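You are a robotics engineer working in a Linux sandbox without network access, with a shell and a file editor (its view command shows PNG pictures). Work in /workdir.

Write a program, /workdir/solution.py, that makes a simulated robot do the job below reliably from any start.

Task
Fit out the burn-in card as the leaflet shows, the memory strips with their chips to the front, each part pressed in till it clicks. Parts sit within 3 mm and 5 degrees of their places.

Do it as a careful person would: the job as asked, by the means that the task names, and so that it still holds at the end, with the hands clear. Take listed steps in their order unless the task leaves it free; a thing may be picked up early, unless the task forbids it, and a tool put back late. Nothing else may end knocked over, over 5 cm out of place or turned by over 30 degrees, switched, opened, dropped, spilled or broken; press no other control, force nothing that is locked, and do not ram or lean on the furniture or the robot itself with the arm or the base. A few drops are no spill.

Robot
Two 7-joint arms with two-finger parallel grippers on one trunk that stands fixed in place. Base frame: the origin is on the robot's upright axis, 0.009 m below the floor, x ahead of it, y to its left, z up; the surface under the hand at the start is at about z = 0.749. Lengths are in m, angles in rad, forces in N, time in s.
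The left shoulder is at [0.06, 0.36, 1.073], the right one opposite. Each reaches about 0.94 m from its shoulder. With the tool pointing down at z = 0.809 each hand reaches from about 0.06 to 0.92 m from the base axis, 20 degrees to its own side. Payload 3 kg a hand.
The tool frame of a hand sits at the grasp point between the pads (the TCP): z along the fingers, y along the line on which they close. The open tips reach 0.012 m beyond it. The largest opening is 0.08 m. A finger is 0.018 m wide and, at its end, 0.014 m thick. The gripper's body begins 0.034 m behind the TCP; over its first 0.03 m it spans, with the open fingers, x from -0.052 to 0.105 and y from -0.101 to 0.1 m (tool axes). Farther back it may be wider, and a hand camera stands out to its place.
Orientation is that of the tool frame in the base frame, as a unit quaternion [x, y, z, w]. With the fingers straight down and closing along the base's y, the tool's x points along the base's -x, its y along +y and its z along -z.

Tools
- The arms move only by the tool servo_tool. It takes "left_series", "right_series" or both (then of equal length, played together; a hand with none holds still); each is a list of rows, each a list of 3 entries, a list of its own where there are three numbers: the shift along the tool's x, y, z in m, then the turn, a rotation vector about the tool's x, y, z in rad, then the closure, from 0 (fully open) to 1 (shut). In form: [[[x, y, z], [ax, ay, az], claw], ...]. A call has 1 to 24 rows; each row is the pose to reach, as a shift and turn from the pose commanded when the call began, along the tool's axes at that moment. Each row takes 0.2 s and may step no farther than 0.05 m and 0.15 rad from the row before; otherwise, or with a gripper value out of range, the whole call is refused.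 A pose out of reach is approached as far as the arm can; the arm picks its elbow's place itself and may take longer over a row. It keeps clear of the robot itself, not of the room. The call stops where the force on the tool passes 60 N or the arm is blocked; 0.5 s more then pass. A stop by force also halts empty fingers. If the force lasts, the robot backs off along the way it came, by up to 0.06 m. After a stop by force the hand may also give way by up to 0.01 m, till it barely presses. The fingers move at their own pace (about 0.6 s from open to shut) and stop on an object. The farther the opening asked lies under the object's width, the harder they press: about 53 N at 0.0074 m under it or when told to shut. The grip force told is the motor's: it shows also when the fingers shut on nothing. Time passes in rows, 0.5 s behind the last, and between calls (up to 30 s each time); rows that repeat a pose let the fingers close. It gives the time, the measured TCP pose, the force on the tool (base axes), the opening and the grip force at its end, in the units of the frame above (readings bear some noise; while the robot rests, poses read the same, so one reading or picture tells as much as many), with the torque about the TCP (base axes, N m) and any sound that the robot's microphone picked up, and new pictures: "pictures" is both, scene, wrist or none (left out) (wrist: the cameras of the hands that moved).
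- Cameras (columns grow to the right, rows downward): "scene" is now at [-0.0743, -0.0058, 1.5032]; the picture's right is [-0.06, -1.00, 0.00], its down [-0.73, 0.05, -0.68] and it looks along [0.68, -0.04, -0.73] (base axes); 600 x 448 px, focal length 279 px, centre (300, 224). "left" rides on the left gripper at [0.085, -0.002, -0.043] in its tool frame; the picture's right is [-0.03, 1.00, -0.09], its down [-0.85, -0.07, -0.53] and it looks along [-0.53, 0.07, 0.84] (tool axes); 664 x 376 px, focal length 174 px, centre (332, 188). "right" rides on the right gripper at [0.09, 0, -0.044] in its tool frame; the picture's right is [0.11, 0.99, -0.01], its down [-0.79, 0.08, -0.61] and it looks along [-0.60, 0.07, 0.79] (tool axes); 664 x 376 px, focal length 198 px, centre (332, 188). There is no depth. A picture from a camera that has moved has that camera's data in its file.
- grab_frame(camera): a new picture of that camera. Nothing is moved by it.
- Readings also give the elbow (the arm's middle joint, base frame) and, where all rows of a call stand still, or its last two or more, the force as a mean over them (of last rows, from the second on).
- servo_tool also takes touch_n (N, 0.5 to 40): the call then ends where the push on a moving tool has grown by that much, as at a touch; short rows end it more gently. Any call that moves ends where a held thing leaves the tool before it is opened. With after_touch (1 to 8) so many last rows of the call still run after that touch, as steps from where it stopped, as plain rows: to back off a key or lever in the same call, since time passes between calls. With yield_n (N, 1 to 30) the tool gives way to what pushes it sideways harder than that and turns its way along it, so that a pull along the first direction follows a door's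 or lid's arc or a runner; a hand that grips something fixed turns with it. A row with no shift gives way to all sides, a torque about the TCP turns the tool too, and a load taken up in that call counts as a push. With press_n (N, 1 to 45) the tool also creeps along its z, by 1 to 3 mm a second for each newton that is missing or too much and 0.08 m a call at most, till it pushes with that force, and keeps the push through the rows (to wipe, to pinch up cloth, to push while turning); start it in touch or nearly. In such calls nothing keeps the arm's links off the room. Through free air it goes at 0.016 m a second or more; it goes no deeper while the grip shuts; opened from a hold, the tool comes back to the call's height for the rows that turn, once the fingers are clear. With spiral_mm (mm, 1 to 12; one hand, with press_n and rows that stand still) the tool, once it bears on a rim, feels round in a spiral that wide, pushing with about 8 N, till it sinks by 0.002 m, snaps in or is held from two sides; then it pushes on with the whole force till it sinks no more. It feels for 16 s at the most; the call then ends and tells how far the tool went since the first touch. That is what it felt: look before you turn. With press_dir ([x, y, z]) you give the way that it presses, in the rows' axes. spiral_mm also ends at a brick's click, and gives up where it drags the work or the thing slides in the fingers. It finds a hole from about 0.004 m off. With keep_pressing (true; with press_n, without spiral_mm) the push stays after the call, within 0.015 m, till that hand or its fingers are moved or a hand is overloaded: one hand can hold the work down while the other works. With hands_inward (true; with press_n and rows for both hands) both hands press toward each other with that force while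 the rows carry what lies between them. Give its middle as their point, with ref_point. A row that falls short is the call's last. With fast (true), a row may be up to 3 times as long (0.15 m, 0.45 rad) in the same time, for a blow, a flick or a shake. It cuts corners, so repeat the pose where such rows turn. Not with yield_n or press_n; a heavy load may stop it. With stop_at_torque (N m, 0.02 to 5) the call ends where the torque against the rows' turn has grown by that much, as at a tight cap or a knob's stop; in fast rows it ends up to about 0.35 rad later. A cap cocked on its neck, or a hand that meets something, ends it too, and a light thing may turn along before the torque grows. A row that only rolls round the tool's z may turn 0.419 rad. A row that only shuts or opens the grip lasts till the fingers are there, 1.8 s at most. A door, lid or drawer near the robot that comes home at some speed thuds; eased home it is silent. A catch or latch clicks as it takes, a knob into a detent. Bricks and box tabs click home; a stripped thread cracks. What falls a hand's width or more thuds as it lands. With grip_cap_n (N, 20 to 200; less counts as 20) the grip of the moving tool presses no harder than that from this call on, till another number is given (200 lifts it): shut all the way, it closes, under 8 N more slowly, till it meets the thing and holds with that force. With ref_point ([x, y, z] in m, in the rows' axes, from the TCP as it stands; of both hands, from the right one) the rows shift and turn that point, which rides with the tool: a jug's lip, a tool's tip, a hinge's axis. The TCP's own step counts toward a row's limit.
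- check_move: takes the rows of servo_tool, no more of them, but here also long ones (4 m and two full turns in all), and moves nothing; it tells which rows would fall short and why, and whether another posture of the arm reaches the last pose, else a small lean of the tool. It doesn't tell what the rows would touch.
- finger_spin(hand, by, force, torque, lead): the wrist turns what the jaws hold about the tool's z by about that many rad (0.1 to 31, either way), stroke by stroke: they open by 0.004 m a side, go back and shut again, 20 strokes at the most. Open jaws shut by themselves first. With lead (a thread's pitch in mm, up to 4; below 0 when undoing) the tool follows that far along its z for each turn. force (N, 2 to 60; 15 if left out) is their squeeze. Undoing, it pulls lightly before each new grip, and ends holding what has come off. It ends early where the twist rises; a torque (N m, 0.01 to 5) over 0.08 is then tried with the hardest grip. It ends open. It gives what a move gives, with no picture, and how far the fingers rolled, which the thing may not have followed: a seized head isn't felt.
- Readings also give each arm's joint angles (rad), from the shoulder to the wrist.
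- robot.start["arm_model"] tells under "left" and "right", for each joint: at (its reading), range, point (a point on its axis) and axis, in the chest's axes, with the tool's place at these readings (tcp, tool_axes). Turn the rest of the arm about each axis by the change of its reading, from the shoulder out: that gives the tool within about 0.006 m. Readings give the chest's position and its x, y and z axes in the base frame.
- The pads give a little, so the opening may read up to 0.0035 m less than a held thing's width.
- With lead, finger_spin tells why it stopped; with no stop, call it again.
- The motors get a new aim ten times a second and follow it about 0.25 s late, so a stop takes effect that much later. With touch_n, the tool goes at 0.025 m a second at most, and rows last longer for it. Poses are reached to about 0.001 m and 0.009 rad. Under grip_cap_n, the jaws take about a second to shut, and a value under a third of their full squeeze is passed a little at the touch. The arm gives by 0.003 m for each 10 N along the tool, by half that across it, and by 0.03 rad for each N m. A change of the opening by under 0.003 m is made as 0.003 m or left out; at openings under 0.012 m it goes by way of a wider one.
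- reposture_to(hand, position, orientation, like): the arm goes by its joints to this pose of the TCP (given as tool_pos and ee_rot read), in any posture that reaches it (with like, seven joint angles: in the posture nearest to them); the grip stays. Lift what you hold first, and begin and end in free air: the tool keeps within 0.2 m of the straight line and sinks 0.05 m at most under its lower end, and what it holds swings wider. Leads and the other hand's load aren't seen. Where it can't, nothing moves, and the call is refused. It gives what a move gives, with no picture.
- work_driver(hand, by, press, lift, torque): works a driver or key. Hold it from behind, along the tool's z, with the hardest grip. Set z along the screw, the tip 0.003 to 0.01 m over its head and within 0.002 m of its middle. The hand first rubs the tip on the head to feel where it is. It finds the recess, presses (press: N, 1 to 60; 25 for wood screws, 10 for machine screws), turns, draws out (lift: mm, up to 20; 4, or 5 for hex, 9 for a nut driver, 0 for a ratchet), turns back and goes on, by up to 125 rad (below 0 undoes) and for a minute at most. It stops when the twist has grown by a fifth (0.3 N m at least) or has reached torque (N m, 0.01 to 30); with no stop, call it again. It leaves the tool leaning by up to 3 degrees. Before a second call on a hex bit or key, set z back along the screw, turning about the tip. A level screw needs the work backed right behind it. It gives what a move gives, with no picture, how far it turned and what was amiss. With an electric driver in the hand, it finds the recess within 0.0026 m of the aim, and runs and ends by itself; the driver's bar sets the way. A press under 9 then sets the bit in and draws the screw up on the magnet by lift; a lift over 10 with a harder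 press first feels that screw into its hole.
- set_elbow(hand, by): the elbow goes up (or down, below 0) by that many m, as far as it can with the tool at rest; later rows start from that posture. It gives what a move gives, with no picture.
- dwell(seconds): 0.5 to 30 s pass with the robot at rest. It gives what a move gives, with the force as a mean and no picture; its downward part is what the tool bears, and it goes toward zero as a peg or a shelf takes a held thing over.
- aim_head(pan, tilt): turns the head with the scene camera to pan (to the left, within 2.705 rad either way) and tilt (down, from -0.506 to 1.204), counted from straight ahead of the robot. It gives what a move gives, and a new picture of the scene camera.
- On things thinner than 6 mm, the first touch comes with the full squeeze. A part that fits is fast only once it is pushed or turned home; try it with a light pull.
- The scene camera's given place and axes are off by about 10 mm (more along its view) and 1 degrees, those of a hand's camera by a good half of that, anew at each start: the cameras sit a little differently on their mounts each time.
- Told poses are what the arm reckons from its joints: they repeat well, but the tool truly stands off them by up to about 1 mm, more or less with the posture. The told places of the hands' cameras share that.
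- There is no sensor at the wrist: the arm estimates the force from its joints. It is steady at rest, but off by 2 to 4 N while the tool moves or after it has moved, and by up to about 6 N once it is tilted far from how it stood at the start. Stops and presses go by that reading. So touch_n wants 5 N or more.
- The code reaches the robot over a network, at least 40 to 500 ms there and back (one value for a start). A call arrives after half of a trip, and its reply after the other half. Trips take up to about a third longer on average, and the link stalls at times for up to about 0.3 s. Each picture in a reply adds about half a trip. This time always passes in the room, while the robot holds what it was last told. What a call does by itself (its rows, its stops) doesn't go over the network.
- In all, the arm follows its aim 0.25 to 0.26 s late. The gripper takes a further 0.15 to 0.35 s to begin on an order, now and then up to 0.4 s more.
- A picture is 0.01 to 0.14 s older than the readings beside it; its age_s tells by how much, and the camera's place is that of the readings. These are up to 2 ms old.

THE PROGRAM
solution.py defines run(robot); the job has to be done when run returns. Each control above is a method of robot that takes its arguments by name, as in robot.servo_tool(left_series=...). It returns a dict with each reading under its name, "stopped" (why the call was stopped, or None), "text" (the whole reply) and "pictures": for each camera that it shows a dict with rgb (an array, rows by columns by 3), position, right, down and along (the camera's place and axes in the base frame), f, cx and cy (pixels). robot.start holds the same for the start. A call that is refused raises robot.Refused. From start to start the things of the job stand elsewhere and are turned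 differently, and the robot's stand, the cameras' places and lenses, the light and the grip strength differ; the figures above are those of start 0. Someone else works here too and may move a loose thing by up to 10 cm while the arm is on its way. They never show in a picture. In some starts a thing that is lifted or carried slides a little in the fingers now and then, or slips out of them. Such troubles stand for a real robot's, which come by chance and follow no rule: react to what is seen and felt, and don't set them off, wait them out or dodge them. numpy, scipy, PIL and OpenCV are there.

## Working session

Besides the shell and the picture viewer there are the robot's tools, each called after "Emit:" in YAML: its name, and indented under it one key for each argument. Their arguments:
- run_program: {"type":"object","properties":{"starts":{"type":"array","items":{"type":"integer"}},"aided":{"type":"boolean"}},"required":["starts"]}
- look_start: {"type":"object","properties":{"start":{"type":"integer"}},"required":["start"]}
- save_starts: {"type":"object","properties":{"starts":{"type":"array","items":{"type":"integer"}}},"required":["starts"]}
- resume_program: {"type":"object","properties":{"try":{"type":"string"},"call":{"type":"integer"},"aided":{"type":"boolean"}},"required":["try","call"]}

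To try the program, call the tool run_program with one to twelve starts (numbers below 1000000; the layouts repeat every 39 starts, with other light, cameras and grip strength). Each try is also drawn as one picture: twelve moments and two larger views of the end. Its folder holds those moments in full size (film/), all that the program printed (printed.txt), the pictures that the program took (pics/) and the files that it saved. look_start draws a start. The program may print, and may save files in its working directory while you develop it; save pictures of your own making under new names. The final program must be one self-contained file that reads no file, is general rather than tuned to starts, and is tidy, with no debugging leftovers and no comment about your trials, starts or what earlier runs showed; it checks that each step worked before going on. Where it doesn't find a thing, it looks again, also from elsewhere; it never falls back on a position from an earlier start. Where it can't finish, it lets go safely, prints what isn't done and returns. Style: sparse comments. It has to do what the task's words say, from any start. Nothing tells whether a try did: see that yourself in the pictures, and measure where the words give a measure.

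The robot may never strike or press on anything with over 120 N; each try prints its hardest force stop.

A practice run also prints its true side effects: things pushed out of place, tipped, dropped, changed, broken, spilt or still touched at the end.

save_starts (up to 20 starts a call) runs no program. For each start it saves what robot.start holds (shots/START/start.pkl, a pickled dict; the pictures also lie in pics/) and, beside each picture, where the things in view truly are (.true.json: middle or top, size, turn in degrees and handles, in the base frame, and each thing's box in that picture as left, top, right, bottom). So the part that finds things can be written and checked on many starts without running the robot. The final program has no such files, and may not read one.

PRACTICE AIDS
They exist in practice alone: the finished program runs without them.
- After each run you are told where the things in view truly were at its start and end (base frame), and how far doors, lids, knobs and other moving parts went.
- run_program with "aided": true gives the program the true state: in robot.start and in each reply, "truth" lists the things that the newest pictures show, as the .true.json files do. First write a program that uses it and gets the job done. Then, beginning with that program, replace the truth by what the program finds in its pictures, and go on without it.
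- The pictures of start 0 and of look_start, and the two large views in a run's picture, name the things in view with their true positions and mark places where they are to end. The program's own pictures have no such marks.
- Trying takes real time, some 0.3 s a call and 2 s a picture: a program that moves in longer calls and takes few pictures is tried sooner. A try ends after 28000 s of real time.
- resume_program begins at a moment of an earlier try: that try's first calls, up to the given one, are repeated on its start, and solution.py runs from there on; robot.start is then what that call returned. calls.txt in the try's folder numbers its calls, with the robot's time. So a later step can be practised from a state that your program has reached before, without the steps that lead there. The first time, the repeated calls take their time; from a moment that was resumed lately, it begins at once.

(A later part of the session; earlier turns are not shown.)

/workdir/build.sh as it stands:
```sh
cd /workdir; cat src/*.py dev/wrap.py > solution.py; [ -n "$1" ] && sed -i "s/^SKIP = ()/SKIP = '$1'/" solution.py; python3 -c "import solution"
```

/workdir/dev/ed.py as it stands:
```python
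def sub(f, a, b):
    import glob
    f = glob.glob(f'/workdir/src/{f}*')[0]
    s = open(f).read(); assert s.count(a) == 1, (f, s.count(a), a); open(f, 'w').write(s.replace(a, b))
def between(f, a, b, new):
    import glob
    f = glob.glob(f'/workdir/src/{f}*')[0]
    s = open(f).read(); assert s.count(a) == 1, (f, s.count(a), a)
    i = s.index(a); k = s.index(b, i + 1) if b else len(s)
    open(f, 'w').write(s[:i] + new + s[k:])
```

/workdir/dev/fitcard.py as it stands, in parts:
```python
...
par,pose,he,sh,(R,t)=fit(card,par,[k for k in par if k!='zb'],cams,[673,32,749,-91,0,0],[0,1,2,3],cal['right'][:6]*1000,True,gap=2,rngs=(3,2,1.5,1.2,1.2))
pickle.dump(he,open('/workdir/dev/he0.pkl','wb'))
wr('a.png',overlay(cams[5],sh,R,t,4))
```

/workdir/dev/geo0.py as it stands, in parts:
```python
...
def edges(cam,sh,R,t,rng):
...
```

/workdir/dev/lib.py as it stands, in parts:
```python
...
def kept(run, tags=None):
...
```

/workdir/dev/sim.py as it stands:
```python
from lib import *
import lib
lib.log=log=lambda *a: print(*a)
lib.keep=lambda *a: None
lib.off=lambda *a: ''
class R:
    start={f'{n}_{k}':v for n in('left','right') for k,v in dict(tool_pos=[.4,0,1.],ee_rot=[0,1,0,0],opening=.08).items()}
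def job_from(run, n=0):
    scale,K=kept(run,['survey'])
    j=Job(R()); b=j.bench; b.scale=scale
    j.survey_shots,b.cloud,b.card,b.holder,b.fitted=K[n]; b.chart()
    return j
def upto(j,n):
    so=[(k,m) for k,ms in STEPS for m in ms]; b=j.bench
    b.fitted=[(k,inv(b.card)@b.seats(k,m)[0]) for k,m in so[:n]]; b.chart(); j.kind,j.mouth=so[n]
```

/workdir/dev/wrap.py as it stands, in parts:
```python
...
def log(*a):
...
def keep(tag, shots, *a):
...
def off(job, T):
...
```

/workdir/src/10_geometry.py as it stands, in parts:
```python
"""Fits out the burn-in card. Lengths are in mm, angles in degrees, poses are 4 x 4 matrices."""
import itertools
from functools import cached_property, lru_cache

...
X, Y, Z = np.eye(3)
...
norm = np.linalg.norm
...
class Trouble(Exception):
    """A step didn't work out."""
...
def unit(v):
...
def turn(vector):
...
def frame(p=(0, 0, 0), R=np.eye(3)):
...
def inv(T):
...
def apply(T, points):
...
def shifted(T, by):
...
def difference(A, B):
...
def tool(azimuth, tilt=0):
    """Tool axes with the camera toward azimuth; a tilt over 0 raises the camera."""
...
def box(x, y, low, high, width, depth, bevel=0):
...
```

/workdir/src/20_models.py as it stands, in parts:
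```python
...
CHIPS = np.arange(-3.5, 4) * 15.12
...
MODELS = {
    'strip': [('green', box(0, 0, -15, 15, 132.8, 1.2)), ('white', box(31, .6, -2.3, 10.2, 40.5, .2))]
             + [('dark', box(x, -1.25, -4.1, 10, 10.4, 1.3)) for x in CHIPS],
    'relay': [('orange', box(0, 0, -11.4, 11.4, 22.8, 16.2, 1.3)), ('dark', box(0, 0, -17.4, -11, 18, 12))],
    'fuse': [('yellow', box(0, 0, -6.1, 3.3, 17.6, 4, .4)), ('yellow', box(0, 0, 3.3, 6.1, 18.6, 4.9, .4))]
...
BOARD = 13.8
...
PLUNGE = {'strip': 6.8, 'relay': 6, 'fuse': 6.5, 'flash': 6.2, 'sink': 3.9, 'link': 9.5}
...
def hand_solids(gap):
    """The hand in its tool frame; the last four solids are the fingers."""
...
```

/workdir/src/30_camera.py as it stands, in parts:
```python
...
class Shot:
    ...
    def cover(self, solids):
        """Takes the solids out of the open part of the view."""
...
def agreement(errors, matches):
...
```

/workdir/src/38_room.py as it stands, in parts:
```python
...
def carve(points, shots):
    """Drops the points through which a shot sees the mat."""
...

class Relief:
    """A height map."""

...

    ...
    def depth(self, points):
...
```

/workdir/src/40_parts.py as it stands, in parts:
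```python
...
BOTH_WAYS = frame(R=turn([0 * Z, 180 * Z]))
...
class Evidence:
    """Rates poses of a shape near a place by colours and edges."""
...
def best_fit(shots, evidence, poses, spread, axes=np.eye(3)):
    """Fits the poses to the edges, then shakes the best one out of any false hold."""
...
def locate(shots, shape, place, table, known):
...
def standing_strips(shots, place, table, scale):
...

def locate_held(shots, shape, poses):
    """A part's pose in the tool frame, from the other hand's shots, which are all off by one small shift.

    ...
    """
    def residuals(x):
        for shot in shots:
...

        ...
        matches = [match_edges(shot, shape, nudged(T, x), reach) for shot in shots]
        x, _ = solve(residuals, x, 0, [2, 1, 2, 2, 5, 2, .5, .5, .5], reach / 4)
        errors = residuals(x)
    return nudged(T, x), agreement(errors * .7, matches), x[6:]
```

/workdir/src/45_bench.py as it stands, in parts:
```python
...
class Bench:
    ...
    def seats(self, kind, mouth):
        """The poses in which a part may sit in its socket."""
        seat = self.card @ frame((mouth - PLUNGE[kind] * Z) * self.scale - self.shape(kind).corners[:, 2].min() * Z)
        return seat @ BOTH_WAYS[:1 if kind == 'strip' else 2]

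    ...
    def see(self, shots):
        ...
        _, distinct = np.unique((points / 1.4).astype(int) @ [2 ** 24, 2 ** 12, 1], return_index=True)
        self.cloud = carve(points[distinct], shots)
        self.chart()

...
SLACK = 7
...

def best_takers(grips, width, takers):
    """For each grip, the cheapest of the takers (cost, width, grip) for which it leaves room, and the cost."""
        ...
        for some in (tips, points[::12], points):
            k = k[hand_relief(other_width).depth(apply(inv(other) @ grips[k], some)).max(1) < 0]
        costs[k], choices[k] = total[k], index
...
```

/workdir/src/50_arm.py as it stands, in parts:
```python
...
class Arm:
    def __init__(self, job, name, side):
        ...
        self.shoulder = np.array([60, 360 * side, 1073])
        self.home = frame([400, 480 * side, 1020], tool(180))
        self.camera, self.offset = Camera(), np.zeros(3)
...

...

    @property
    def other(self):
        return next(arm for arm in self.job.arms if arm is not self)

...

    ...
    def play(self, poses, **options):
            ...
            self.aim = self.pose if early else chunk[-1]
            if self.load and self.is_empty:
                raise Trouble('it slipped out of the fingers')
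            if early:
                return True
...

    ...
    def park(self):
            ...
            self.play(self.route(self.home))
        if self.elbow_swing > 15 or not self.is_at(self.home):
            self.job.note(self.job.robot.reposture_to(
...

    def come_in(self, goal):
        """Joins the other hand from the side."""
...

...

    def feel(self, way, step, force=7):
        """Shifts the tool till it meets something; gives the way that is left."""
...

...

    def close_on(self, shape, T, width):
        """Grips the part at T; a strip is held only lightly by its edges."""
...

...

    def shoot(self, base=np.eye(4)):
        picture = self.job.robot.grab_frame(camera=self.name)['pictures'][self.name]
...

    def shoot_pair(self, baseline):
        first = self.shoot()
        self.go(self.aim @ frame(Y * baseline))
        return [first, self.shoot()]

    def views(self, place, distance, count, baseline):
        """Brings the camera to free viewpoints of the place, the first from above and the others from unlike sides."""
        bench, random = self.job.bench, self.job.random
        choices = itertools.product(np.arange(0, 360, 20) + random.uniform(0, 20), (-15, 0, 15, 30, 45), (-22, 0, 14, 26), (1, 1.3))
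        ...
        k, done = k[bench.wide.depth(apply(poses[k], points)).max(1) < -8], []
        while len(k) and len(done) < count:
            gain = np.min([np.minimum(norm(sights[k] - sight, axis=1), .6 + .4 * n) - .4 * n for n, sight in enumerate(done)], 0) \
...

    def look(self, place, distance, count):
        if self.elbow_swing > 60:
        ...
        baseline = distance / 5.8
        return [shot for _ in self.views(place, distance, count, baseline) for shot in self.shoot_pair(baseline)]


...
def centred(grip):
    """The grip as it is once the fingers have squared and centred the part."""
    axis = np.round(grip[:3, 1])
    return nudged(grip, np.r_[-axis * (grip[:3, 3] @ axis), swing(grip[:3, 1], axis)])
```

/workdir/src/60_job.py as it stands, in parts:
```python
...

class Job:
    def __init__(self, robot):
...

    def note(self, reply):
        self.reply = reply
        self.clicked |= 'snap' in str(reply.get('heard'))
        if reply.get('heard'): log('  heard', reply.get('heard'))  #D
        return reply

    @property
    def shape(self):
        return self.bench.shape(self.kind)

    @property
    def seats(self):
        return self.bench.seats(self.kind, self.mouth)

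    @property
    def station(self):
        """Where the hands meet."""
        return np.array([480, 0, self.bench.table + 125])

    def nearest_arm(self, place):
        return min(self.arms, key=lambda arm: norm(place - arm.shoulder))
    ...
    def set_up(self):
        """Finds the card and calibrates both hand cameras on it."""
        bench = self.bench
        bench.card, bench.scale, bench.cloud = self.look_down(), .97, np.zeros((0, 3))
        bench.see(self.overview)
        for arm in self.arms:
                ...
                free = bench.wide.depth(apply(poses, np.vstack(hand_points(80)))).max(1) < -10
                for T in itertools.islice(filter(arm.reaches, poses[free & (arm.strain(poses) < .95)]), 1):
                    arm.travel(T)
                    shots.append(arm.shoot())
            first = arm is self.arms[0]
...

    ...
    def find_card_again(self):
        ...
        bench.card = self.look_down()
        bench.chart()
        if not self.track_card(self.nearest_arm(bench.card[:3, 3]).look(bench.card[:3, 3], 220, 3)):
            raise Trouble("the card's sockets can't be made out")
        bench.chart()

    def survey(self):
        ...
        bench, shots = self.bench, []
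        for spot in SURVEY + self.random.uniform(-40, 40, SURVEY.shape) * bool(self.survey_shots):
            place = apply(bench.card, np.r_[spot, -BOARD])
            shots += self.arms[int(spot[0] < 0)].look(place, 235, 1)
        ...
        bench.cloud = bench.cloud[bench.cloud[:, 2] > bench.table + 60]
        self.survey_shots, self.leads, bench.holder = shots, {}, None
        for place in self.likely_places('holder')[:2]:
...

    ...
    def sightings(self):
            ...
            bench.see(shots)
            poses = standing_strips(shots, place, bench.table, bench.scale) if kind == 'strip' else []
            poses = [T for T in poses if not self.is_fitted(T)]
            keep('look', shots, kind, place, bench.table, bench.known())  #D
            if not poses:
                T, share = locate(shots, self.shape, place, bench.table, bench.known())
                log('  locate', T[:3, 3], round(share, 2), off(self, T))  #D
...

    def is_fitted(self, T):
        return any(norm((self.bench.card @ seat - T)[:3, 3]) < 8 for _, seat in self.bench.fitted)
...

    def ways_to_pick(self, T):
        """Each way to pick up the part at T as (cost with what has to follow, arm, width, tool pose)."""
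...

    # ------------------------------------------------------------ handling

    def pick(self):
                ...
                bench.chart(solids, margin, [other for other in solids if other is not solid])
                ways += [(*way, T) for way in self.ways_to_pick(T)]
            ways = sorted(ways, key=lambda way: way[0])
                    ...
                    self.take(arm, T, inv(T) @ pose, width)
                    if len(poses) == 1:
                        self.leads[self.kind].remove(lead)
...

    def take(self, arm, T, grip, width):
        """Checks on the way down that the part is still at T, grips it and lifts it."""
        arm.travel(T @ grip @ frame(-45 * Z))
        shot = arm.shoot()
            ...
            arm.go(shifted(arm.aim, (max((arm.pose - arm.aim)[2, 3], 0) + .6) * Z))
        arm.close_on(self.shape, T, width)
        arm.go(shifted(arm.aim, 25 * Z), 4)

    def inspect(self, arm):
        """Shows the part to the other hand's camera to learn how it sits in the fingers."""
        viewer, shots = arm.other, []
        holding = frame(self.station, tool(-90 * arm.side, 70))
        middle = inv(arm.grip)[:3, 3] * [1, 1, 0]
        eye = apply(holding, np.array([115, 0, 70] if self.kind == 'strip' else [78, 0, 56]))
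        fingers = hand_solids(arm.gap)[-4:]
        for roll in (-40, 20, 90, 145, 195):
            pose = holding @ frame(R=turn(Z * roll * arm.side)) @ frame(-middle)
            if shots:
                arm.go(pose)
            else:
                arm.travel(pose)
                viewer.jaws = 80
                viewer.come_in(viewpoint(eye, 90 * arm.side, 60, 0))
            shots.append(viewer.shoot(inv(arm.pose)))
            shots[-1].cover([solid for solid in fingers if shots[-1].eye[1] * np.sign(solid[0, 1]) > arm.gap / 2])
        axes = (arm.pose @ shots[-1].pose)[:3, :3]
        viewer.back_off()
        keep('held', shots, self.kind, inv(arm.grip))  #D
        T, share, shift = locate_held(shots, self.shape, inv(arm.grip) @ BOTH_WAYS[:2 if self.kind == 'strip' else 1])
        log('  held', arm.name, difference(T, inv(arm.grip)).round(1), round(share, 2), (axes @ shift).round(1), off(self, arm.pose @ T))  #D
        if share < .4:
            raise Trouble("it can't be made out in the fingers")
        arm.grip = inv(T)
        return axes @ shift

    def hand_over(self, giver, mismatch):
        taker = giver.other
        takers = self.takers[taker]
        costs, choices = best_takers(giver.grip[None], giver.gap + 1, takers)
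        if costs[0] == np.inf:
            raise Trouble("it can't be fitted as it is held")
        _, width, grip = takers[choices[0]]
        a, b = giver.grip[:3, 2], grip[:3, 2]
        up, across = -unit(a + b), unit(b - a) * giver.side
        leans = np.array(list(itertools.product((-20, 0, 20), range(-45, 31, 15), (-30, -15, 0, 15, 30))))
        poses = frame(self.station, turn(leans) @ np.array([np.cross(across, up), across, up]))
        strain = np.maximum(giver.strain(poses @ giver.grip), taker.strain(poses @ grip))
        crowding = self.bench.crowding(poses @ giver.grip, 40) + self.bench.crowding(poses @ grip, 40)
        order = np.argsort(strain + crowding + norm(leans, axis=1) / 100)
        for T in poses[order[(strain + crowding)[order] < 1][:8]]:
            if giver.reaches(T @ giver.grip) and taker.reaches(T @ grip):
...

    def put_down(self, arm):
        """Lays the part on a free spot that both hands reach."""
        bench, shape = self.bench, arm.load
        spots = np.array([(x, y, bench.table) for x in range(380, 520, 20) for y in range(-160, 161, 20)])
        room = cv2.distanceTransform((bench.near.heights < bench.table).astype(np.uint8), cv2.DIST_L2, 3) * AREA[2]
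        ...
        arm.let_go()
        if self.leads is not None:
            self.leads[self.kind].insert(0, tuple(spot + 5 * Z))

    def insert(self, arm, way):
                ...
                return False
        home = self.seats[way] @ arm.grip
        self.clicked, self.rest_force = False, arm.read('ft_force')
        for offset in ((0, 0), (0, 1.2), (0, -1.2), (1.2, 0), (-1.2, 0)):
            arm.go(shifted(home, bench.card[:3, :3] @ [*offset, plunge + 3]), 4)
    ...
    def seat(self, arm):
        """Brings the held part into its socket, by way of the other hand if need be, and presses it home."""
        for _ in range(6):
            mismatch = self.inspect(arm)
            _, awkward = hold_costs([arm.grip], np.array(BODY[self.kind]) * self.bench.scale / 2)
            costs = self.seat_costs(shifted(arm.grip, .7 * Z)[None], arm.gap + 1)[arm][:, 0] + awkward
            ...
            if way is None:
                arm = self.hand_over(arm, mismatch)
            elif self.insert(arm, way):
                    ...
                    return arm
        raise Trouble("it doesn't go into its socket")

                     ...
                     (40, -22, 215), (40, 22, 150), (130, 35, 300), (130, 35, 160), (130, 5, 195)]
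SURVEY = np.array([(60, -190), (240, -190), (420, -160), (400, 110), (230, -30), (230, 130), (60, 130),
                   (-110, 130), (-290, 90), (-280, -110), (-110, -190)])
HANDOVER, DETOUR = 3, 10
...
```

View /workdir/v/a.png

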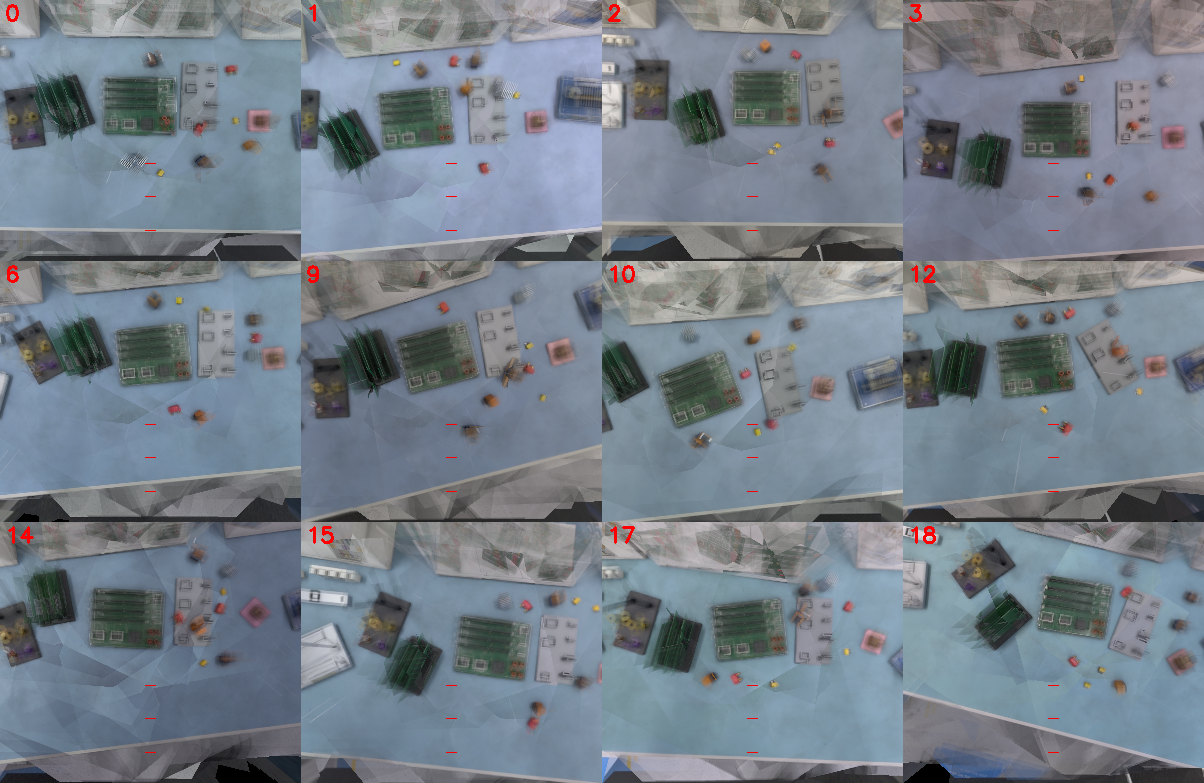

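```bash
cd /workdir && cat > /tmp/e.py <<'E'
import sys; sys.path.insert(0,'/workdir/dev')
from ed import *
between('20', "    'strip': [('green'", "    'relay': [", """    'strip': [('green', box(0, .7, -15, 15, 132.8, 1.2)), ('white', box(31, 1.3, -2.3, 10.2, 40.5, .2))]
             + [('dark', box(x, -.55, -4.1, 10, 10.4, 1.3)) for x in CHIPS],
""")
sub('45', """        seat = self.card @ frame((mouth - PLUNGE[kind] * Z) * self.scale - self.shape(kind).corners[:, 2].min() * Z)
""", """        corners = self.shape(kind).corners
        foot = corners[corners[:, 2] < corners[:, 2].min() + .1].mean(0)
        seat = self.card @ frame((mouth - PLUNGE[kind] * Z) * self.scale - foot)
""")
sub('38', "class Relief:", '''def without_strays(points, table):
    """Drops small clusters that hang in the air."""
    cells = ((points - points.min(0)) / 8).astype(int)
    filled = np.zeros(cells.max(0) + 1, bool)
    filled[tuple(cells.T)] = True
    clusters = ndimage.label(filled, np.ones((3, 3, 3)))[0][tuple(cells.T)]
    return points[np.bincount(clusters, np.where(points[:, 2] < table + 30, 200, 1))[clusters] >= 200]


class Relief:''')
sub('45', "self.cloud = carve(points[distinct], shots)", "self.cloud = without_strays(carve(points[distinct], shots), self.table)")
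sub('45', "def best_takers(grips, width, takers):", "def best_takers(grips, width, takers, room=0):")
sub('45', "some)).max(1) < 0]", "some)).max(1) < -room]")
sub('45', "def best_takers(", '''def rough_grips(shape, T):
    """For each direction of closing, the width of the part at T and tool poses that hold it anyhow."""
    corners = apply(T, shape.corners) - T[:3, 3]
    offsets = frame(list(itertools.product((-6, 0, 6), [0], (-8, -11.2, -10.5 - corners[:, 2].max() / 2))))
    for azimuth in range(0, 360, 15):
        turns = np.array([tool(azimuth, tilt) for tilt in (-24, -12, 0, 15, 30, 45)])
        span = corners @ turns[0, :, 1]
        if np.ptp(span) < 55:
            middle = T[:3, 3] + turns[0, :, 1] * (span.min() + span.max()) / 2
            yield np.ptp(span), (frame(middle, turns)[:, None] @ offsets).reshape(-1, 4, 4)


def best_takers(''')

sub('40', "def locate_held(shots, shape, poses):", "def locate_held(shots, shape, poses, mismatch):")
between('40', '''    """A part's pose in the tool frame, from''', "    def residuals", '''    """A part's pose in the tool frame, from the other hand's shots, which share a shift of about the mismatch."""
''')
sub('40', "[2, 1, 2, 2, 5, 2, .5, .5, .5]", "[2, 1, 2, 2, 5, 2] + [mismatch] * 3")
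sub('40', "agreement(errors * .7, matches), x[6:]", "agreement(errors * .7, matches)")
sub('40', "def locate_held(", '''def refine_strips(shots, shape, strips):
    """Fits the upright strips, either way round, to shots of their two sides."""
    masks, fits = [shot.open for shot in shots], []
    for T in strips:
        for shot, mask in zip(shots, masks):
            nearer = [other for other in strips if (other - T)[:3, 3] @ T[:3, 1] * ((shot.eye - T[:3, 3]) @ T[:3, 1]) > 0]
            shot.open = mask.copy()
            shot.cover([apply(other, shape.corners) for other in nearer] + [apply(T, box(0, 0, -18, -8, 140, 3))])
        starts = T @ frame(np.outer((-2, 0, 2), Z))[:, None] @ BOTH_WAYS
        fits.append(best_fit(shots, Evidence(shots, shape, T[:3, 3], ()), starts.reshape(-1, 4, 4), [2, 2, 2, 3, 1, 1], T[:3, :3]))
    for shot, mask in zip(shots, masks):
        shot.open = mask
    return fits


def locate_held(''')

sub('50', "frame([400, 480 * side, 1020], tool(180))", "frame([490, 500 * side, 960], tool(180, 20))")
sub('50', """            if self.load and self.is_empty:
                raise Trouble('it slipped out of the fingers')
""", "")
between('50', "        if self.elbow_swing > 15 or", "    def come_in", """        if self.elbow_swing > 30 or not self.is_at(self.home):
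            with contextlib.suppress(self.job.robot.Refused):
                log('  reposture', self.name, self.read('joint angles'))  #D
                self.job.note(self.job.robot.reposture_to(
                    hand=self.name, position=((self.home[:3, 3] - self.offset) / 1000).tolist(),
                    orientation=Rotation.from_matrix(self.home[:3, :3]).as_quat().tolist(),
                    like=[.3 * self.side, .1, 0, 2.3, 0, .4, .3 * self.side]))
                log('   ->', self.read('joint angles'))  #D
                self.aim = self.pose
        return self.is_at(self.home)

""")
sub('10', "import itertools\n", "import contextlib\nimport itertools\n")
between('50', "    def come_in", "    def feel", '''    def visit(self, goal):
        """Goes to a viewpoint if that is in reach; tells whether it got about there."""
        if self.reaches(goal):
            self.other.park()
            self.play(self.route(goal))
        return norm(difference(self.pose, goal)) < 5

''')
between('50', "    def close_on", "    def shoot(", '''    def close_on(self, shape, T, width, leeway=4):
        """Grips the part at T; a strip is held only lightly by its edges."""
        edgewise = abs(self.aim[:3, 1] @ T[:3, 2]) > .7
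        self.set_jaws(0, grip_cap_n=20 if edgewise else 200)
        log('  closed', round(width, 1), round(self.gap, 1), self.read('grasp_force'), self.read('ft_force'))  #D
        if self.is_empty or not width - leeway < self.gap < width + 2:
            self.let_go(width + SLACK)
            raise Trouble('the fingers missed it')
        self.load, self.grip = shape, centred(inv(T) @ self.pose)

    def let_go(self, gap=None):
        self.load = None
        self.set_jaws(gap or min(self.gap + SLACK + 1, 80))
        self.go(self.aim @ frame(-40 * Z), 10)

''')
sub('50', "    def shoot_pair(", '''    def shoot_other(self):
        """A shot of what the other hand holds, in that hand's frame."""
        shot, gap = self.shoot(inv(self.other.pose)), self.other.gap
        shot.cover([solid for solid in hand_solids(gap)[-4:] if shot.eye[1] * np.sign(solid[0, 1]) > gap / 2])
        return shot

    def shoot_pair(''')
sub('50', """        self.go(self.aim @ frame(Y * baseline))
        return [first, self.shoot()]
""", """        self.play(self.line(self.aim, self.aim @ frame(Y * baseline)))
        second = self.shoot()
        return [first, second] if norm(second.eye - first.eye) > .7 * baseline else []
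""")
sub('50', """        self.play(self.line(self.aim, self.aim @ frame(Y * baseline)))
""", """        self.play(self.aim @ frame(np.outer((.5, 1, 1), Y * baseline)))
""")
between('50', "    def views(", "        bench, random", '''    def views(self, place, distance, wanted, baseline=0):
        """Brings the camera to free viewpoints of the place, one for each wanted direction; None is any new one."""
''')
between('50', "        while len(k) and len(done) < count", "    def look(", """        while len(k) and len(done) < len(wanted):
            if wanted[len(done)] is None:
                gain = np.min([np.minimum(norm(sights[k] - sight, axis=1) - .4 * n, .6) for n, sight in enumerate(done)], 0)
            else:
                gain = -np.maximum(norm(sights[k] - unit(wanted[len(done)]), axis=1), .15)
            best = k[np.argmax(2 * gain - costs[k])]
            k = k[k != best]
            if self.visit(poses[best]):
                if self.jaws < 80 and not self.load:
                    self.set_jaws(80)
                done.append(sights[best])
                yield

""")
sub('50', """        return [shot for _ in self.views(place, distance, count, baseline) for""", """        wanted = [Z, None, None][:count]
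        return [shot for _ in self.views(place, distance, wanted, baseline) for""")
sub('50', """    axis = np.round(grip[:3, 1])
""", """    axis = np.round(grip[:3, 1])
    if abs(grip[:3, 1]).max() < .97:
        return grip
""")

between('60', "    def note(self", "    @property\n    def shape", '''    def note(self, reply):
        self.reply = reply
        self.clicked |= 'snap' in str(reply.get('heard'))
        if reply.get('heard'): log('  heard', reply.get('heard'))  #D
        for arm in self.arms:
            if arm.load and arm.is_empty:
                arm.load = None
                if not (arm.other.load or self.clicked):
                    self.expect_at(arm.pose @ inv(arm.grip))
                    log('  lost at', arm.pose[:3, 3].round())  #D
                    arm.aim = arm.pose
                    arm.other.aim = arm.other.pose
                    raise Trouble('it slipped out of the fingers')
        return reply

    def expect_at(self, T):
        if self.leads:
            self.leads.setdefault(self.kind, []).insert(0, (*T[:2, 3], 5 + self.bench.exact.depth(T[:3, 3] * [1, 1, 0])))

''')
sub('60', '''        """Where the hands meet."""
        return np.array([480, 0, self.bench.table + 125])''', '''        """The spot on the mat in front of the card over which the hands meet."""
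        return apply(self.bench.card, np.array([0, -185, -BOARD * self.bench.scale]))''')
sub('60', """                for T in itertools.islice(filter(arm.reaches, poses[free & (arm.strain(poses) < .95)]), 1):
                    arm.travel(T)
""", """                if any(map(arm.visit, poses[free & (arm.strain(poses) < .95)])):
""")
sub('60', """        for spot in SURVEY + self.random.uniform(-40, 40, SURVEY.shape) * bool(self.survey_shots):
""", """        for spot in SURVEY + self.random.uniform(-40, 40, SURVEY.shape) if self.survey_shots else SURVEY[2:-1]:
""")
sub('60', """SURVEY = np.array([(60, -190), (240, -190), (420, -160), (400, 110), (230, -30), (230, 130), (60, 130),
                   (-110, 130), (-290, 90), (-280, -110), (-110, -190)])""", """SURVEY = np.array([(230, -320), (40, -320), (60, -190), (240, -190), (420, -160), (400, 110), (230, -30), (230, 130),
                   (60, 130), (-110, 130), (-290, 90), (-280, -110), (-110, -190), (-170, -320)])""")
sub('60', "self.survey_shots, self.leads, bench.holder = shots, {}, None", "self.survey_shots, self.leads = shots, {}")
between('60', "            poses = standing_strips(shots", "            if not poses:\n", """            poses = self.upright_strips(shots, place) if kind == 'strip' else []
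            keep('look', shots, kind, place, bench.table, bench.known())  #D
""")
sub('60', "    def is_fitted(", '''    def upright_strips(self, shots, place):
        strips = [T for T in standing_strips(shots, place, self.bench.table, self.bench.scale) if not self.is_fitted(T)]
        if not strips:
            return []
        middle, across = np.mean(strips, 0)[:3, 3], .75 * strips[0][:3, 1]
        arm = self.nearest_arm(middle)
        shots = [arm.shoot() for _ in arm.views(middle, 150, (Z + across, Z - across))] + shots[2::2]
        keep('strips', shots, strips)  #D
        fits = refine_strips(shots, self.shape, strips)
        for (T, share), S in zip(fits, strips): log('  strip', difference(inv(S) @ T, np.eye(4)).round(1), round(share, 2), off(self, T))  #D
        return [T for T, share in fits if share > .3]

    def is_fitted(''')
between('60', "    def ways_to_pick(", "    # ------------------------------------------------------------ handling", '''    def pick_costs(self, poses, width):
        """For each arm, the costs of gripping in the poses; one like an earlier attempt costs more."""
        extra = 6 * (1 + poses[:, 2, 2])
        for failed in self.failed:
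            likeness = abs(poses[:, :3, 1] @ failed[:3, 1]) * (poses[:, :3, 2] @ failed[:3, 2])
            extra = extra + 3 * likeness ** 8 * np.exp(-norm((poses - failed)[:, :3, 3], axis=1) / 15)
        return [(arm, costs + extra) for arm, costs in self.pose_costs(shifted(poses, .8 * Z), width + SLACK).items()]

    def ways_to_pick(self, T):
        """The ways to pick up the part at T, with the cost of what has to follow."""
        ways = []
        for (width, grips, weak, _), seating in zip(grips_of(self.kind, self.bench.scale), self.seating):
            for arm, costs in self.pick_costs(T @ grips, width):
                costs = costs + weak
                k = np.flatnonzero(costs < min(costs) + 6)
                onward = np.minimum(seating[arm][k], DETOUR)
                if len(k) and min(costs[k] + onward) > min(costs) + HANDOVER:
                    onward = np.minimum(onward, best_takers(grips[k], width, self.takers[arm.other], .8)[0] + HANDOVER)
                ways += [Way(cost, arm, T, grip, width, False) for cost, grip in zip(costs[k] + onward, grips[k])]
        if all(way.cost > DETOUR + 2 for way in ways):
            for width, poses in rough_grips(self.shape, T):
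                for arm, costs in self.pick_costs(poses, width):
                    costs = costs + DETOUR + width / 12 + norm(apply(poses, 7 * Z[None])[:, 0] - T[:3, 3], axis=1) / 6
                    ways += [Way(cost, arm, T, grip, width, True) for cost, grip in zip(costs, inv(T) @ poses)]
        return [way for way in ways if way.cost < 30]

    def taker_for(self, giver, like=None):
        """The width and the grip with which the other hand can best take the part over."""
        takers = [taker for taker in self.takers[giver.other] if like is None or np.trace(taker[2][:3, :3].T @ like[:3, :3]) > 2.85]
        costs, choices = best_takers(giver.grip[None], giver.gap + 1, takers)
        if costs[0] == np.inf:
            raise Trouble("it can't be fitted as it is held")
        log('  taker', round(costs[0], 1), 'w', round(takers[choices[0]][1]), takers[choices[0]][2][:3, 3], takers[choices[0]][2][:3, 2])  #D
        return takers[choices[0]][1:]

    def meeting(self, giver, grip):
        """A low, free pose of the part for handing it over, and the grip turned the way that suits the taker."""
        bench, taker = self.bench, giver.other
        a, b = giver.grip[:3, 2], grip[:3, 2]
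        up, across = -unit(a + b), unit(b - a) * giver.side
        leans = np.array(list(itertools.product((-15, 0, 15), (-30, -15, 0, 15), (-30, 0, 30))))
        turns = turn(leans) @ np.array([np.cross(across, up), across, up])
        for height in (55, 70, 90, 125):
            shifts = np.array(list(itertools.product((-35, 0, 25), range(-120, 121, 60), [height])))
            poses = frame(self.station + shifts[:, None], turns).reshape(-1, 4, 4)
            extra = np.add.outer(norm(shifts[:, :2], axis=1) / 400, norm(leans, axis=1) / 100).ravel()
            options = []
            for turned in grip @ BOTH_WAYS:
                strain = np.maximum(giver.strain(poses @ giver.grip), taker.strain(poses @ turned))
                if best_takers(giver.grip[None], giver.gap + 1, [(0, 20, turned @ frame(-3 * Z))])[0][0] < np.inf or np.allclose(turned, grip):
                    options += [(strain[k] + extra[k], poses[k], turned) for k in np.flatnonzero(strain < .9)]
            refusals = 0
            for _, T, turned in sorted(options, key=lambda option: option[0])[:150]:
                stops = np.array([T @ giver.grip, T @ turned, *taker.approach(T @ turned)])
                if refusals < 6 and bench.crowding(stops, 50).max() < .3:
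                    if giver.reaches(stops[0]) and taker.reaches(stops[1]):
                        log('  meeting', (T[:3, 3] - self.station).round(), round(_, 2))  #D
                        return T, turned
                    refusals += 1
        raise Trouble("the hands can't meet")

''')
between('60', "                ways += [(*way, T)", "                    if len(poses) == 1", """                ways += self.ways_to_pick(T)
            ways.sort(key=lambda way: way.cost)
            bench.chart()
            for way in ways[:5] + ways[5:100:5]:
                arm, T, pose = way.arm, way.part, way.part @ way.grip
                if arm.reaches(pose):
                    log('  pick', arm.name, round(way.cost, 1), 'rough' * way.rough, 'w', round(way.width), 'tilt', round(norm(arm.coordinates(pose)[3:6])), 'grip', way.grip[:3, 3], off(self, T))  #D
                    self.failed.append(pose)
                    self.take(way)
""")
sub('60', """                    bench.chart()
                    return arm
""", """                    bench.chart()
                    if way.rough:
                        raise Trouble('it has to be laid in the open first')
                    return arm
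""")
sub('60', """    def take(self, arm, T, grip, width):
        \"\"\"Checks on the way down that the part is still at T, grips it and lifts it.\"\"\"
""", """    def take(self, way):
        \"\"\"Checks on the way down that the part is still there, grips it and lifts it.\"\"\"
        _, arm, T, grip, width, rough = way
""")
sub('60', """        arm.close_on(self.shape, T, width)
        arm.go(shifted(arm.aim, 25 * Z), 4)
""", """        arm.close_on(self.shape, T, width, width / 2 if rough else 4)
        arm.go(shifted(arm.aim, 22 * Z), 4)
""")
between('60', "        viewer, shots = arm.other, []", "    def put_down(", '''        viewer, shots = arm.other, []
        holding = frame(self.station + 120 * Z, tool(-90 * arm.side, 70))
        middle = inv(arm.grip)[:3, 3] * [1, 1, 0]
        eye = apply(holding, np.array([115, 0, 70] if self.kind == 'strip' else [78, 0, 56]))
        view = viewpoint(eye, 90 * arm.side, 60, 0)
        outside = shifted(view, [0, 120 * viewer.side, 30])
        for roll in (-30, 45, 120, 190):
            pose = holding @ frame(R=turn(Z * roll * arm.side)) @ frame(-middle)
            if shots:
                arm.play(arm.line(arm.aim, pose) + [pose])
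            else:
                viewer.park()
                arm.play(arm.route(pose))
                viewer.jaws = 80
                viewer.play(viewer.route(outside) + viewer.line(outside, view) + [view])
            shots.append(viewer.shoot_other())
        viewer.go(outside)
        keep('held', shots, self.kind, inv(arm.grip))  #D
        T, share = locate_held(shots, self.shape, inv(arm.grip) @ BOTH_WAYS[:2 if self.kind == 'strip' else 1], .5)
        log('  held', arm.name, difference(T, inv(arm.grip)).round(1), round(share, 2), off(self, arm.pose @ T))  #D
        if share < .4:
            raise Trouble("it can't be made out in the fingers")
        arm.grip = inv(T)

    def hand_over(self, giver):
        """Has the other hand look at the part and take it over."""
        taker, shots = giver.other, []
        T, grip = self.meeting(giver, self.taker_for(giver)[1])
        giver.travel(T @ giver.grip)
        taker.jaws = 50
        for pose in taker.approach(T @ grip):
            taker.go(pose) if shots else taker.travel(pose, True)
            shots.append(taker.shoot_other())
        keep('offer', shots, self.kind, inv(giver.grip))  #D
        T, share = locate_held(shots, self.shape, [inv(giver.grip)], .01)
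        log('  offer', giver.name, difference(T, inv(giver.grip)).round(1), round(share, 2), off(self, giver.pose @ T))  #D
        if share < .4:
            raise Trouble("it can't be made out in the fingers")
        giver.grip, T = inv(T), giver.pose @ T
        width, grip = self.taker_for(giver, grip)
        taker.jaws = width + SLACK
        taker.go(T @ grip @ frame(-35 * Z))
        taker.go(T @ grip @ frame(-18 * Z), 9)
        if taker.feel(taker.aim[:3, 2] * 18, 3) > 1.5:
            taker.go(T @ grip @ frame(-45 * Z), 8)
            raise Trouble('the hands are in the way of each other')
        taker.close_on(self.shape, T, width)
        giver.let_go()
        return taker

''')
sub('50', "    def feel(", '''    def approach(self, goal):
        """Viewpoints on the way in to the other hand."""
        aside = (goal[:3, :3] @ EYE)[0]
        sides = sorted((-60, 60), key=lambda x: -abs(x - aside))
        return [shifted(goal, [x - aside, 75 * self.side, 5]) for x in sides] + [goal @ frame(-45 * Z)]

    def feel(''')
sub('60', "spots = np.array([(x, y, bench.table) for x in range(380, 520, 20) for y in range(-160, 161, 20)])", "spots = self.station + list(itertools.product(range(-80, 21, 20), range(-160, 161, 20), [0]))")
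sub('60', """        if self.leads is not None:
            self.leads[self.kind].insert(0, tuple(spot + 5 * Z))
""", """        self.expect_at(frame(spot))
""")
sub('60', """        for _ in range(6):
            mismatch = self.inspect(arm)
""", """        for _ in range(6):
""")
between('60', "                arm = self.hand_over(arm, mismatch)", "        raise Trouble(\"it doesn't go into", """                arm = self.hand_over(arm)
                continue
            if self.insert(arm, way):
                self.press(arm, (self.seats[way] @ arm.grip)[2, 3] - 2.5)
                self.presses += 1
                log('  pressed', self.clicked, difference(arm.pose, self.seats[way] @ arm.grip).round(1))  #D
                if self.clicked or self.presses > 1 or arm.feel(25 * Z, 2):
                    arm.let_go()
                    return arm
            self.inspect(arm)
""")
sub('60', """        bench = self.bench
        if self.leads is None:
""", """        bench, self.clicked = self.bench, False
        if self.leads is None:
""")
sub('60', "        home = self.seats[way] @ arm.grip\n", "        home = self.seats[way] @ arm.grip\n        keep('own', shots[-1:], self.kind, arm.pose, arm.grip, arm.gap)  #D\n")
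sub('60', "class Job:", "Way = namedtuple('Way', 'cost arm part grip width rough')\n\n\nclass Job:")
sub('10', "from functools", "from collections import namedtuple\nfrom functools")
E
python3 /tmp/e.py && sh build.sh && cat > dev/t.py <<'E'
from sim import *
for st,n in ((1,11),(2,4)):
    j=job_from(st,1); upto(j,n); j.weigh_seating(); b=j.bench
    _,K=kept(st,['look'])
    shots,kind,place,table,known=[k for k in K if k[1]==j.kind and k[2][0]>790][0]
    b.see(shots); T,share=locate(shots,j.shape,place,table,known); b.chart([apply(T,j.shape.corners)],5)
    t=time.time(); W=sorted(j.ways_to_pick(T),key=lambda w:w.cost)
    print(T[:3,3],share,len(W),time.time()-t)
    for w in W[:3]: print(w.cost,w.arm.name,w.rough,w.width,w.arm.coordinates(T@w.grip))
E
cd dev && python3 t.py
```

```text
[803.52  -5.03 740.41] 0.8790896159317212 2 0.21306562423706055
16.40128312052727 right True 34.40624508858276 [807.67  -8.09 754.1    3.11 -11.59   0.   195.  ]
18.01178984540325 right True 35.75085675671431 [807.93  -6.23 754.1    6.   -10.39   0.   210.  ]
[847.87 -36.57 742.55] 0.7300275482093664 8 0.12690401077270508
16.44839794209264 right True 29.553760001428312 [841.13 -39.1  754.96   7.76 -28.98   0.   375.  ]
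16.77912810039676 right True 29.553760001428312 [847.66 -37.35 755.25   7.76 -28.98   0.   375.  ]
17.011326863851565 right True 29.553760001428312 [846.15 -37.75 757.96   7.76 -28.98   0.   375.  ]
```

Emit:
run_program:
  starts: [3]
  aided: true

```text
start 3: the program ran to its end; ended at 6132 s after 3846 calls; force stops 1, the hardest at 60 N; side effects: none; picture: runs/019_start3/film.png
truly, at the start (base frame, m): memory strip middle [0.517, 0.22, 0.767], turned 169.0 degrees; memory strip middle [0.513, 0.198, 0.767], turned 169.0 degrees; memory strip middle [0.509, 0.176, 0.767], turned 169.0 degrees; memory strip middle [0.504, 0.152, 0.767], turned -11.0 degrees; flash carrier middle [0.419, -0.098, 0.758], turned 91.0 degrees; flash carrier middle [0.721, -0.049, 0.758], turned -74.0 degrees; heat sink middle [0.749, -0.334, 0.758], turned -145.0 degrees; orange relay middle [0.403, -0.29, 0.755], turned 127.0 degrees; blade fuse middle [0.754, -0.082, 0.749], turned 2.0 degrees; blade fuse middle [0.465, -0.107, 0.749], turned -178.0 degrees; bias link middle [0.608, -0.227, 0.757], turned 64.0 degrees; bias link middle [0.453, -0.169, 0.752], turned 138.0 degrees; memory strip holder middle [0.511, 0.186, 0.755], turned -101.0 degrees; spacer sleeve middle [0.599, 0.303, 0.787], turned -98.0 degrees; plug holder middle [0.654, -0.237, 0.755], turned -90.0 degrees; scorched contact block middle [0.579, -0.358, 0.761], turned -86.0 degrees
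truly, at the end (base frame, m): memory strip middle [0.645, 0.01, 0.776], turned -90.0 degrees; memory strip middle [0.622, 0.01, 0.776], turned -89.0 degrees; memory strip middle [0.585, 0.011, 0.765], turned -90.0 degrees; memory strip middle [0.668, 0.011, 0.776], turned -90.0 degrees; flash carrier middle [0.363, -0.145, 0.758], turned 79.0 degrees; flash carrier middle [0.721, -0.049, 0.758], turned -74.0 degrees; heat sink middle [0.555, -0.033, 0.772], turned -89.0 degrees; orange relay middle [0.403, -0.29, 0.755], turned 127.0 degrees; blade fuse middle [0.758, -0.06, 0.749], turned 15.0 degrees; blade fuse middle [0.465, -0.107, 0.749], turned -178.0 degrees; bias link middle [0.413, -0.008, 0.752], turned 60.0 degrees; bias link middle [0.453, -0.169, 0.752], turned 138.0 degrees; socket thumb nut middle [0.58, -0.489, 0.81], turned -72.0 degrees; pressure plate middle [0.592, -0.525, 0.798], turned -72.0 degrees; socket thumb nut middle [0.604, -0.561, 0.81], turned -72.0 degrees; guide frame middle [0.592, -0.525, 0.784], turned -72.0 degrees
fitted 4 calls 3846 pics 1006 cpu 386 ['something is in the way of the fingers', "it doesn't click in", "it wasn't found where a hand can take it", "it wasn't found where a hand can take it", "it wasn't found where a hand can take it", "it wasn't found where a hand can take it", "it wasn't found where a hand can take it", "it wasn't found where a hand can take it"]
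```

```bash
cd /workdir; grep -v "heard\|^leads" runs/019_start3/log.txt | cut -c1-135 | sed -n '3,19p;58,112p'; grep "TROUBLE" runs/019_start3/log.txt | sort | uniq -c
```

```text
! right [536. -48. 864.] None ['right hand out of reach, approached as far as the arm can: row 4 (row 4: joint 7 at its end (1 is at th
check 6 [505. 2. 45.] right hand would fall short: row 1, 2, 3, 4, 5, 6 (row 1: joint 7 at its end (1 is at the shoulder); short by 0.0
check 6 [451. 16. 45.] right hand would fall short: row 1, 2, 3, 4, 5, 6 (row 1: joint 7 at its end (1 is at the shoulder); short by 0.
check 7 [370. 4. -135.] right hand would fall short: row 1, 2, 3 (row 1: joint 7 at its end (1 is at the shoulder); short by 0.006 m an
check 6 [468. 0. 45.] right hand would fall short: row 1, 2, 3, 4, 5, 6 (row 1: joint 7 at its end (1 is at the shoulder); short by 0.0
check 6 [421. 17. 45.] right hand would fall short: row 1, 2, 3, 4, 5, 6 (row 1: joint 7 at its end (1 is at the shoulder); short by 0.
check 7 [415. 19. -135.] right hand would fall short: row 1, 2, 3, 4, 5 (row 1: joint 7 at its end (1 is at the shoulder); short by 0.0
check 7 [527. 59. 45.] right hand would fall short: row 1, 2, 3, 4, 5, 6, 7 (row 1: joint 7 at its end (1 is at the shoulder); short by
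check 6 [446. 41. 45.] right hand would fall short: row 1, 2, 3, 4, 5, 6 (row 1: joint 7 at its end (1 is at the shoulder); short by 0.
check 6 [610. 79. 45.] right hand would fall short: row 1, 2, 3, 4, 5, 6 (row 1: joint 7 at its end (1 is at the shoulder); short by 0.
check 6 [369. 21. 45.] right hand would fall short: row 1, 2, 3, 4, 5, 6 (row 1: joint 7 at its end (1 is at the shoulder); short by 0.
check 6 [304. -1. 45.] right hand would fall short: row 1, 2, 3, 4, 5, 6 (row 1: joint 7 at its end (1 is at the shoulder); short by 0.
check 7 [519. 63. 45.] right hand would fall short: row 1, 2, 3, 4, 5, 6, 7 (row 1: joint 7 at its end (1 is at the shoulder); short by
check 6 [430. 44. 45.] right hand would fall short: row 1, 2, 3, 4, 5, 6 (row 1: joint 7 at its end (1 is at the shoulder); short by 0.
check 6 [608. 82. 45.] right hand would fall short: row 1, 2, 3, 4, 5, 6 (row 1: joint 7 at its end (1 is at the shoulder); short by 0.
check 6 [344. 25. 45.] right hand would fall short: row 1, 2, 3, 4, 5, 6 (row 1: joint 7 at its end (1 is at the shoulder); short by 0.
check 6 [676. 78. 45.] right hand would fall short: row 1, 2, 3, 4, 5, 6 (row 1: joint 7 at its end (1 is at the shoulder); short by 0.
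check 7 [501. 16. -126.] right hand would fall short: row 1, 2, 3, 4, 5 (row 1: joint 7 at its end (1 is at the shoulder); short by 0.0
check 7 [547. 34. -129.] right hand would fall short: row 1, 2, 3, 4, 5 (row 1: joint 7 at its end (1 is at the shoulder); short by 0.0
check 7 [558. 10. -122.] right hand would fall short: row 1, 2, 3, 4, 5 (row 1: joint 7 at its end (1 is at the shoulder); short by 0.0
check 7 [465. 4. -120.] right hand would fall short: row 1, 2, 3, 4, 5 (row 1: joint 7 at its end (1 is at the shoulder); short by 0.00
check 7 [504. 9. 6.] right hand would fall short: row 1, 2, 3, 4 (row 1: joint 7 at its end (1 is at the shoulder); short by 0.001 m an
check 7 [511. 22. -127.] right hand would fall short: row 1, 2, 3, 4, 5 (row 1: joint 7 at its end (1 is at the shoulder); short by 0.0
check 7 [565. 39. -130.] right hand would fall short: row 1, 2, 3, 4, 5 (row 1: joint 7 at its end (1 is at the shoulder); short by 0.0
check 7 [563. 39. -130.] right hand would fall short: row 1, 2, 3, 4, 5 (row 1: joint 7 at its end (1 is at the shoulder); short by 0.0
check 7 [619. 56. -131.] right hand would fall short: row 1, 2, 3, 4 (row 1: joint 7 at its end (1 is at the shoulder); short by 0.013 
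check 7 [509. 21. -127.] right hand would fall short: row 1, 2, 3, 4, 5 (row 1: joint 7 at its end (1 is at the shoulder); short by 0.0
check 7 [677. 76. -131.] right hand would fall short: row 1, 2, 3, 4 (row 1: joint 7 at its end (1 is at the shoulder); short by 0.018 
check 7 [583. 44. -130.] right hand would fall short: row 1, 2, 3, 4, 5 (row 1: joint 7 at its end (1 is at the shoulder); short by 0.0
check 7 [646. 63. -131.] right hand would fall short: row 1, 2, 3, 4 (row 1: joint 7 at its end (1 is at the shoulder); short by 0.017 
check 7 [522. 26. -128.] right hand would fall short: row 1, 2, 3, 4, 5 (row 1: joint 7 at its end (1 is at the shoulder); short by 0.0
check 7 [708. 87. -131.] right hand would fall short: row 1, 2, 3, 4 (row 1: joint 7 at its end (1 is at the shoulder); short by 0.023 
cal right 2 [605.22 -5.14 760.82] 0.9636 0.55 [0.74 -7.03 -2.76 -0.48 -0.41 -0.09]
! right [490. -500. 960.] None ['right hand out of reach, approached as far as the arm can: row 2 (row 2: joint 7 at its end (1 is at t
! right [490. -500. 960.] None ['right hand out of reach, approached as far as the arm can: row 2 (row 2: joint 7 at its end (1 is at t
  reposture right [-0.63 0.97 1.25 2.19 -1.58 0.81 -3.64]
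   -> [-0.34 0.05 0.07 2.26 -0.11 1.17 -0.21]
cal left 10 [602.64 -7.69 760.85] 0.9609 0.63 [1.75 1.97 -11.21 -0.44 0.2 -0.06]
strip (-22, 70, 8.1) t 109.6
holder [650.79 -237.53 747.81] 0.4 22
  strip [-0.7 -1.9 1.7 -4.6 -0.1 -0.2] 0.68 off [-2.5 -2.8 -1.7] yaw -0 tilt 0/5
  strip [-1. -1.7 1.3 -5.5 0.1 -0.2] 0.6 off [-3.3 -4.7 -1.4] yaw -0 tilt 1/6
  strip [-0.8 -1.2 1.2 -5.5 -0.3 -0.2] 0.69 off [-2.8 -3.7 -1.3] yaw -0 tilt 0/6
  strip [0. 0.2 -1. 5.6 -1.1 0.3] 0.69 off [-2.2 -1.8 0.9] yaw -1 tilt 2/6
  reposture left [-0.9 0.05 0.62 2.28 -0.14 1.16 -0.19]
   -> [-0.34 0.04 0.07 2.28 -0.11 1.16 -0.22]
  pick right 1.3 w 2 tilt 12 grip [-1.39 0. 7.88] off [-2.2 -1.8 0.9] yaw -1 tilt 2/6
  confirm [0.15 -0.79 0. -0.16] 0.4
  down False 3.5 [-1.1 0.2 1.4]
TROUBLE something is in the way of the fingers
strip (-22, 70, 8.1) t 261.2
  strip [0.2 -1.7 0.9 -6. -0.2 0.] 0.63 off [-3. -4.2 -1.] yaw -1 tilt 0/6
  strip [0.3 -1.3 1.4 -4.6 -0.3 0.] 0.64 off [-2.6 -3.1 -1.5] yaw -1 tilt 0/5
  strip [-0.6 -0.6 0.7 -0.7 0.6 0.9] 0.54 off [-2.3 -3.7 -0.7] yaw -1 tilt 1/1
  strip [0.9 -0.7 0.5 -6.5 0.3 -0.2] 0.6 off [-3. -1.7 -0.5] yaw -0 tilt 2/7
  pick left 2.9 w 2 tilt 21 grip [3.42 0. 9.4] off [-3. -1.7 -0.5] yaw -0 tilt 2/7
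  confirm [-0.02 0.42 -0.01 -0.25] 0.77
  down False 0.0 [1.9 -1.2 1.7]
  closed 2.3 2.0 46.0 [0.5 -0.2 3.1]
  seat cost [1.39]
  track [-1.46 -1.76 -0.17 0.06] [0.7 0.69 0.63]
  track [-0.03 0.06 0.5 -0.03] [0.63 0.62 0.62]
  touch (0, 0) [-0.3 0.1 7.3 0.1 -0. 0.1] [-0.7 2. 2.2] off [-2.9 -2.8 -0.1] yaw -0 tilt 2/0
  touch (0, 1.2) [1.5 0.4 5.6 0.1 -0.2 0.1] [1.8 -0.2 0.5] off [-2.8 -2.1 -0.4] yaw -0 tilt 2/0
  touch (0, -1.2) [-0.6 0.1 6.2 0.1 -0.1 0.2] [1.2 1. 4.] off [-2.7 -2.9 -0.] yaw -1 tilt 2/0
  touch (1.2, 0) [0.5 -1.5 4.6 0.1 -0. 0.2] [1.4 -0.1 -1.] off [-2.7 -2.2 0.6] yaw -1 tilt 2/0
   push [1.1 -0.6 6.1] [-0. 1. 10.] 4.2
   push [1.9 -1.2 11.] [-2. 3. 20.] 4.2
   push [2.8 -2. 15.2] [-2. 2. 26.] 4.2
   push [3.8 -2.8 20.1] [-4. 5. 35.] 4.2
   push [4.7 -3.7 24.] [-4. 4. 42.] 4.2
   push [5.6 -4.4 27.1] [-3. 3. 46.] 4.3
      1 TROUBLE it can't be fitted as it is held
      1 TROUBLE it doesn't click in
     10 TROUBLE it was moved
     17 TROUBLE it wasn't found where a hand can take it
      1 TROUBLE something is in the way of the fingers
      3 TROUBLE the fingers missed it
```

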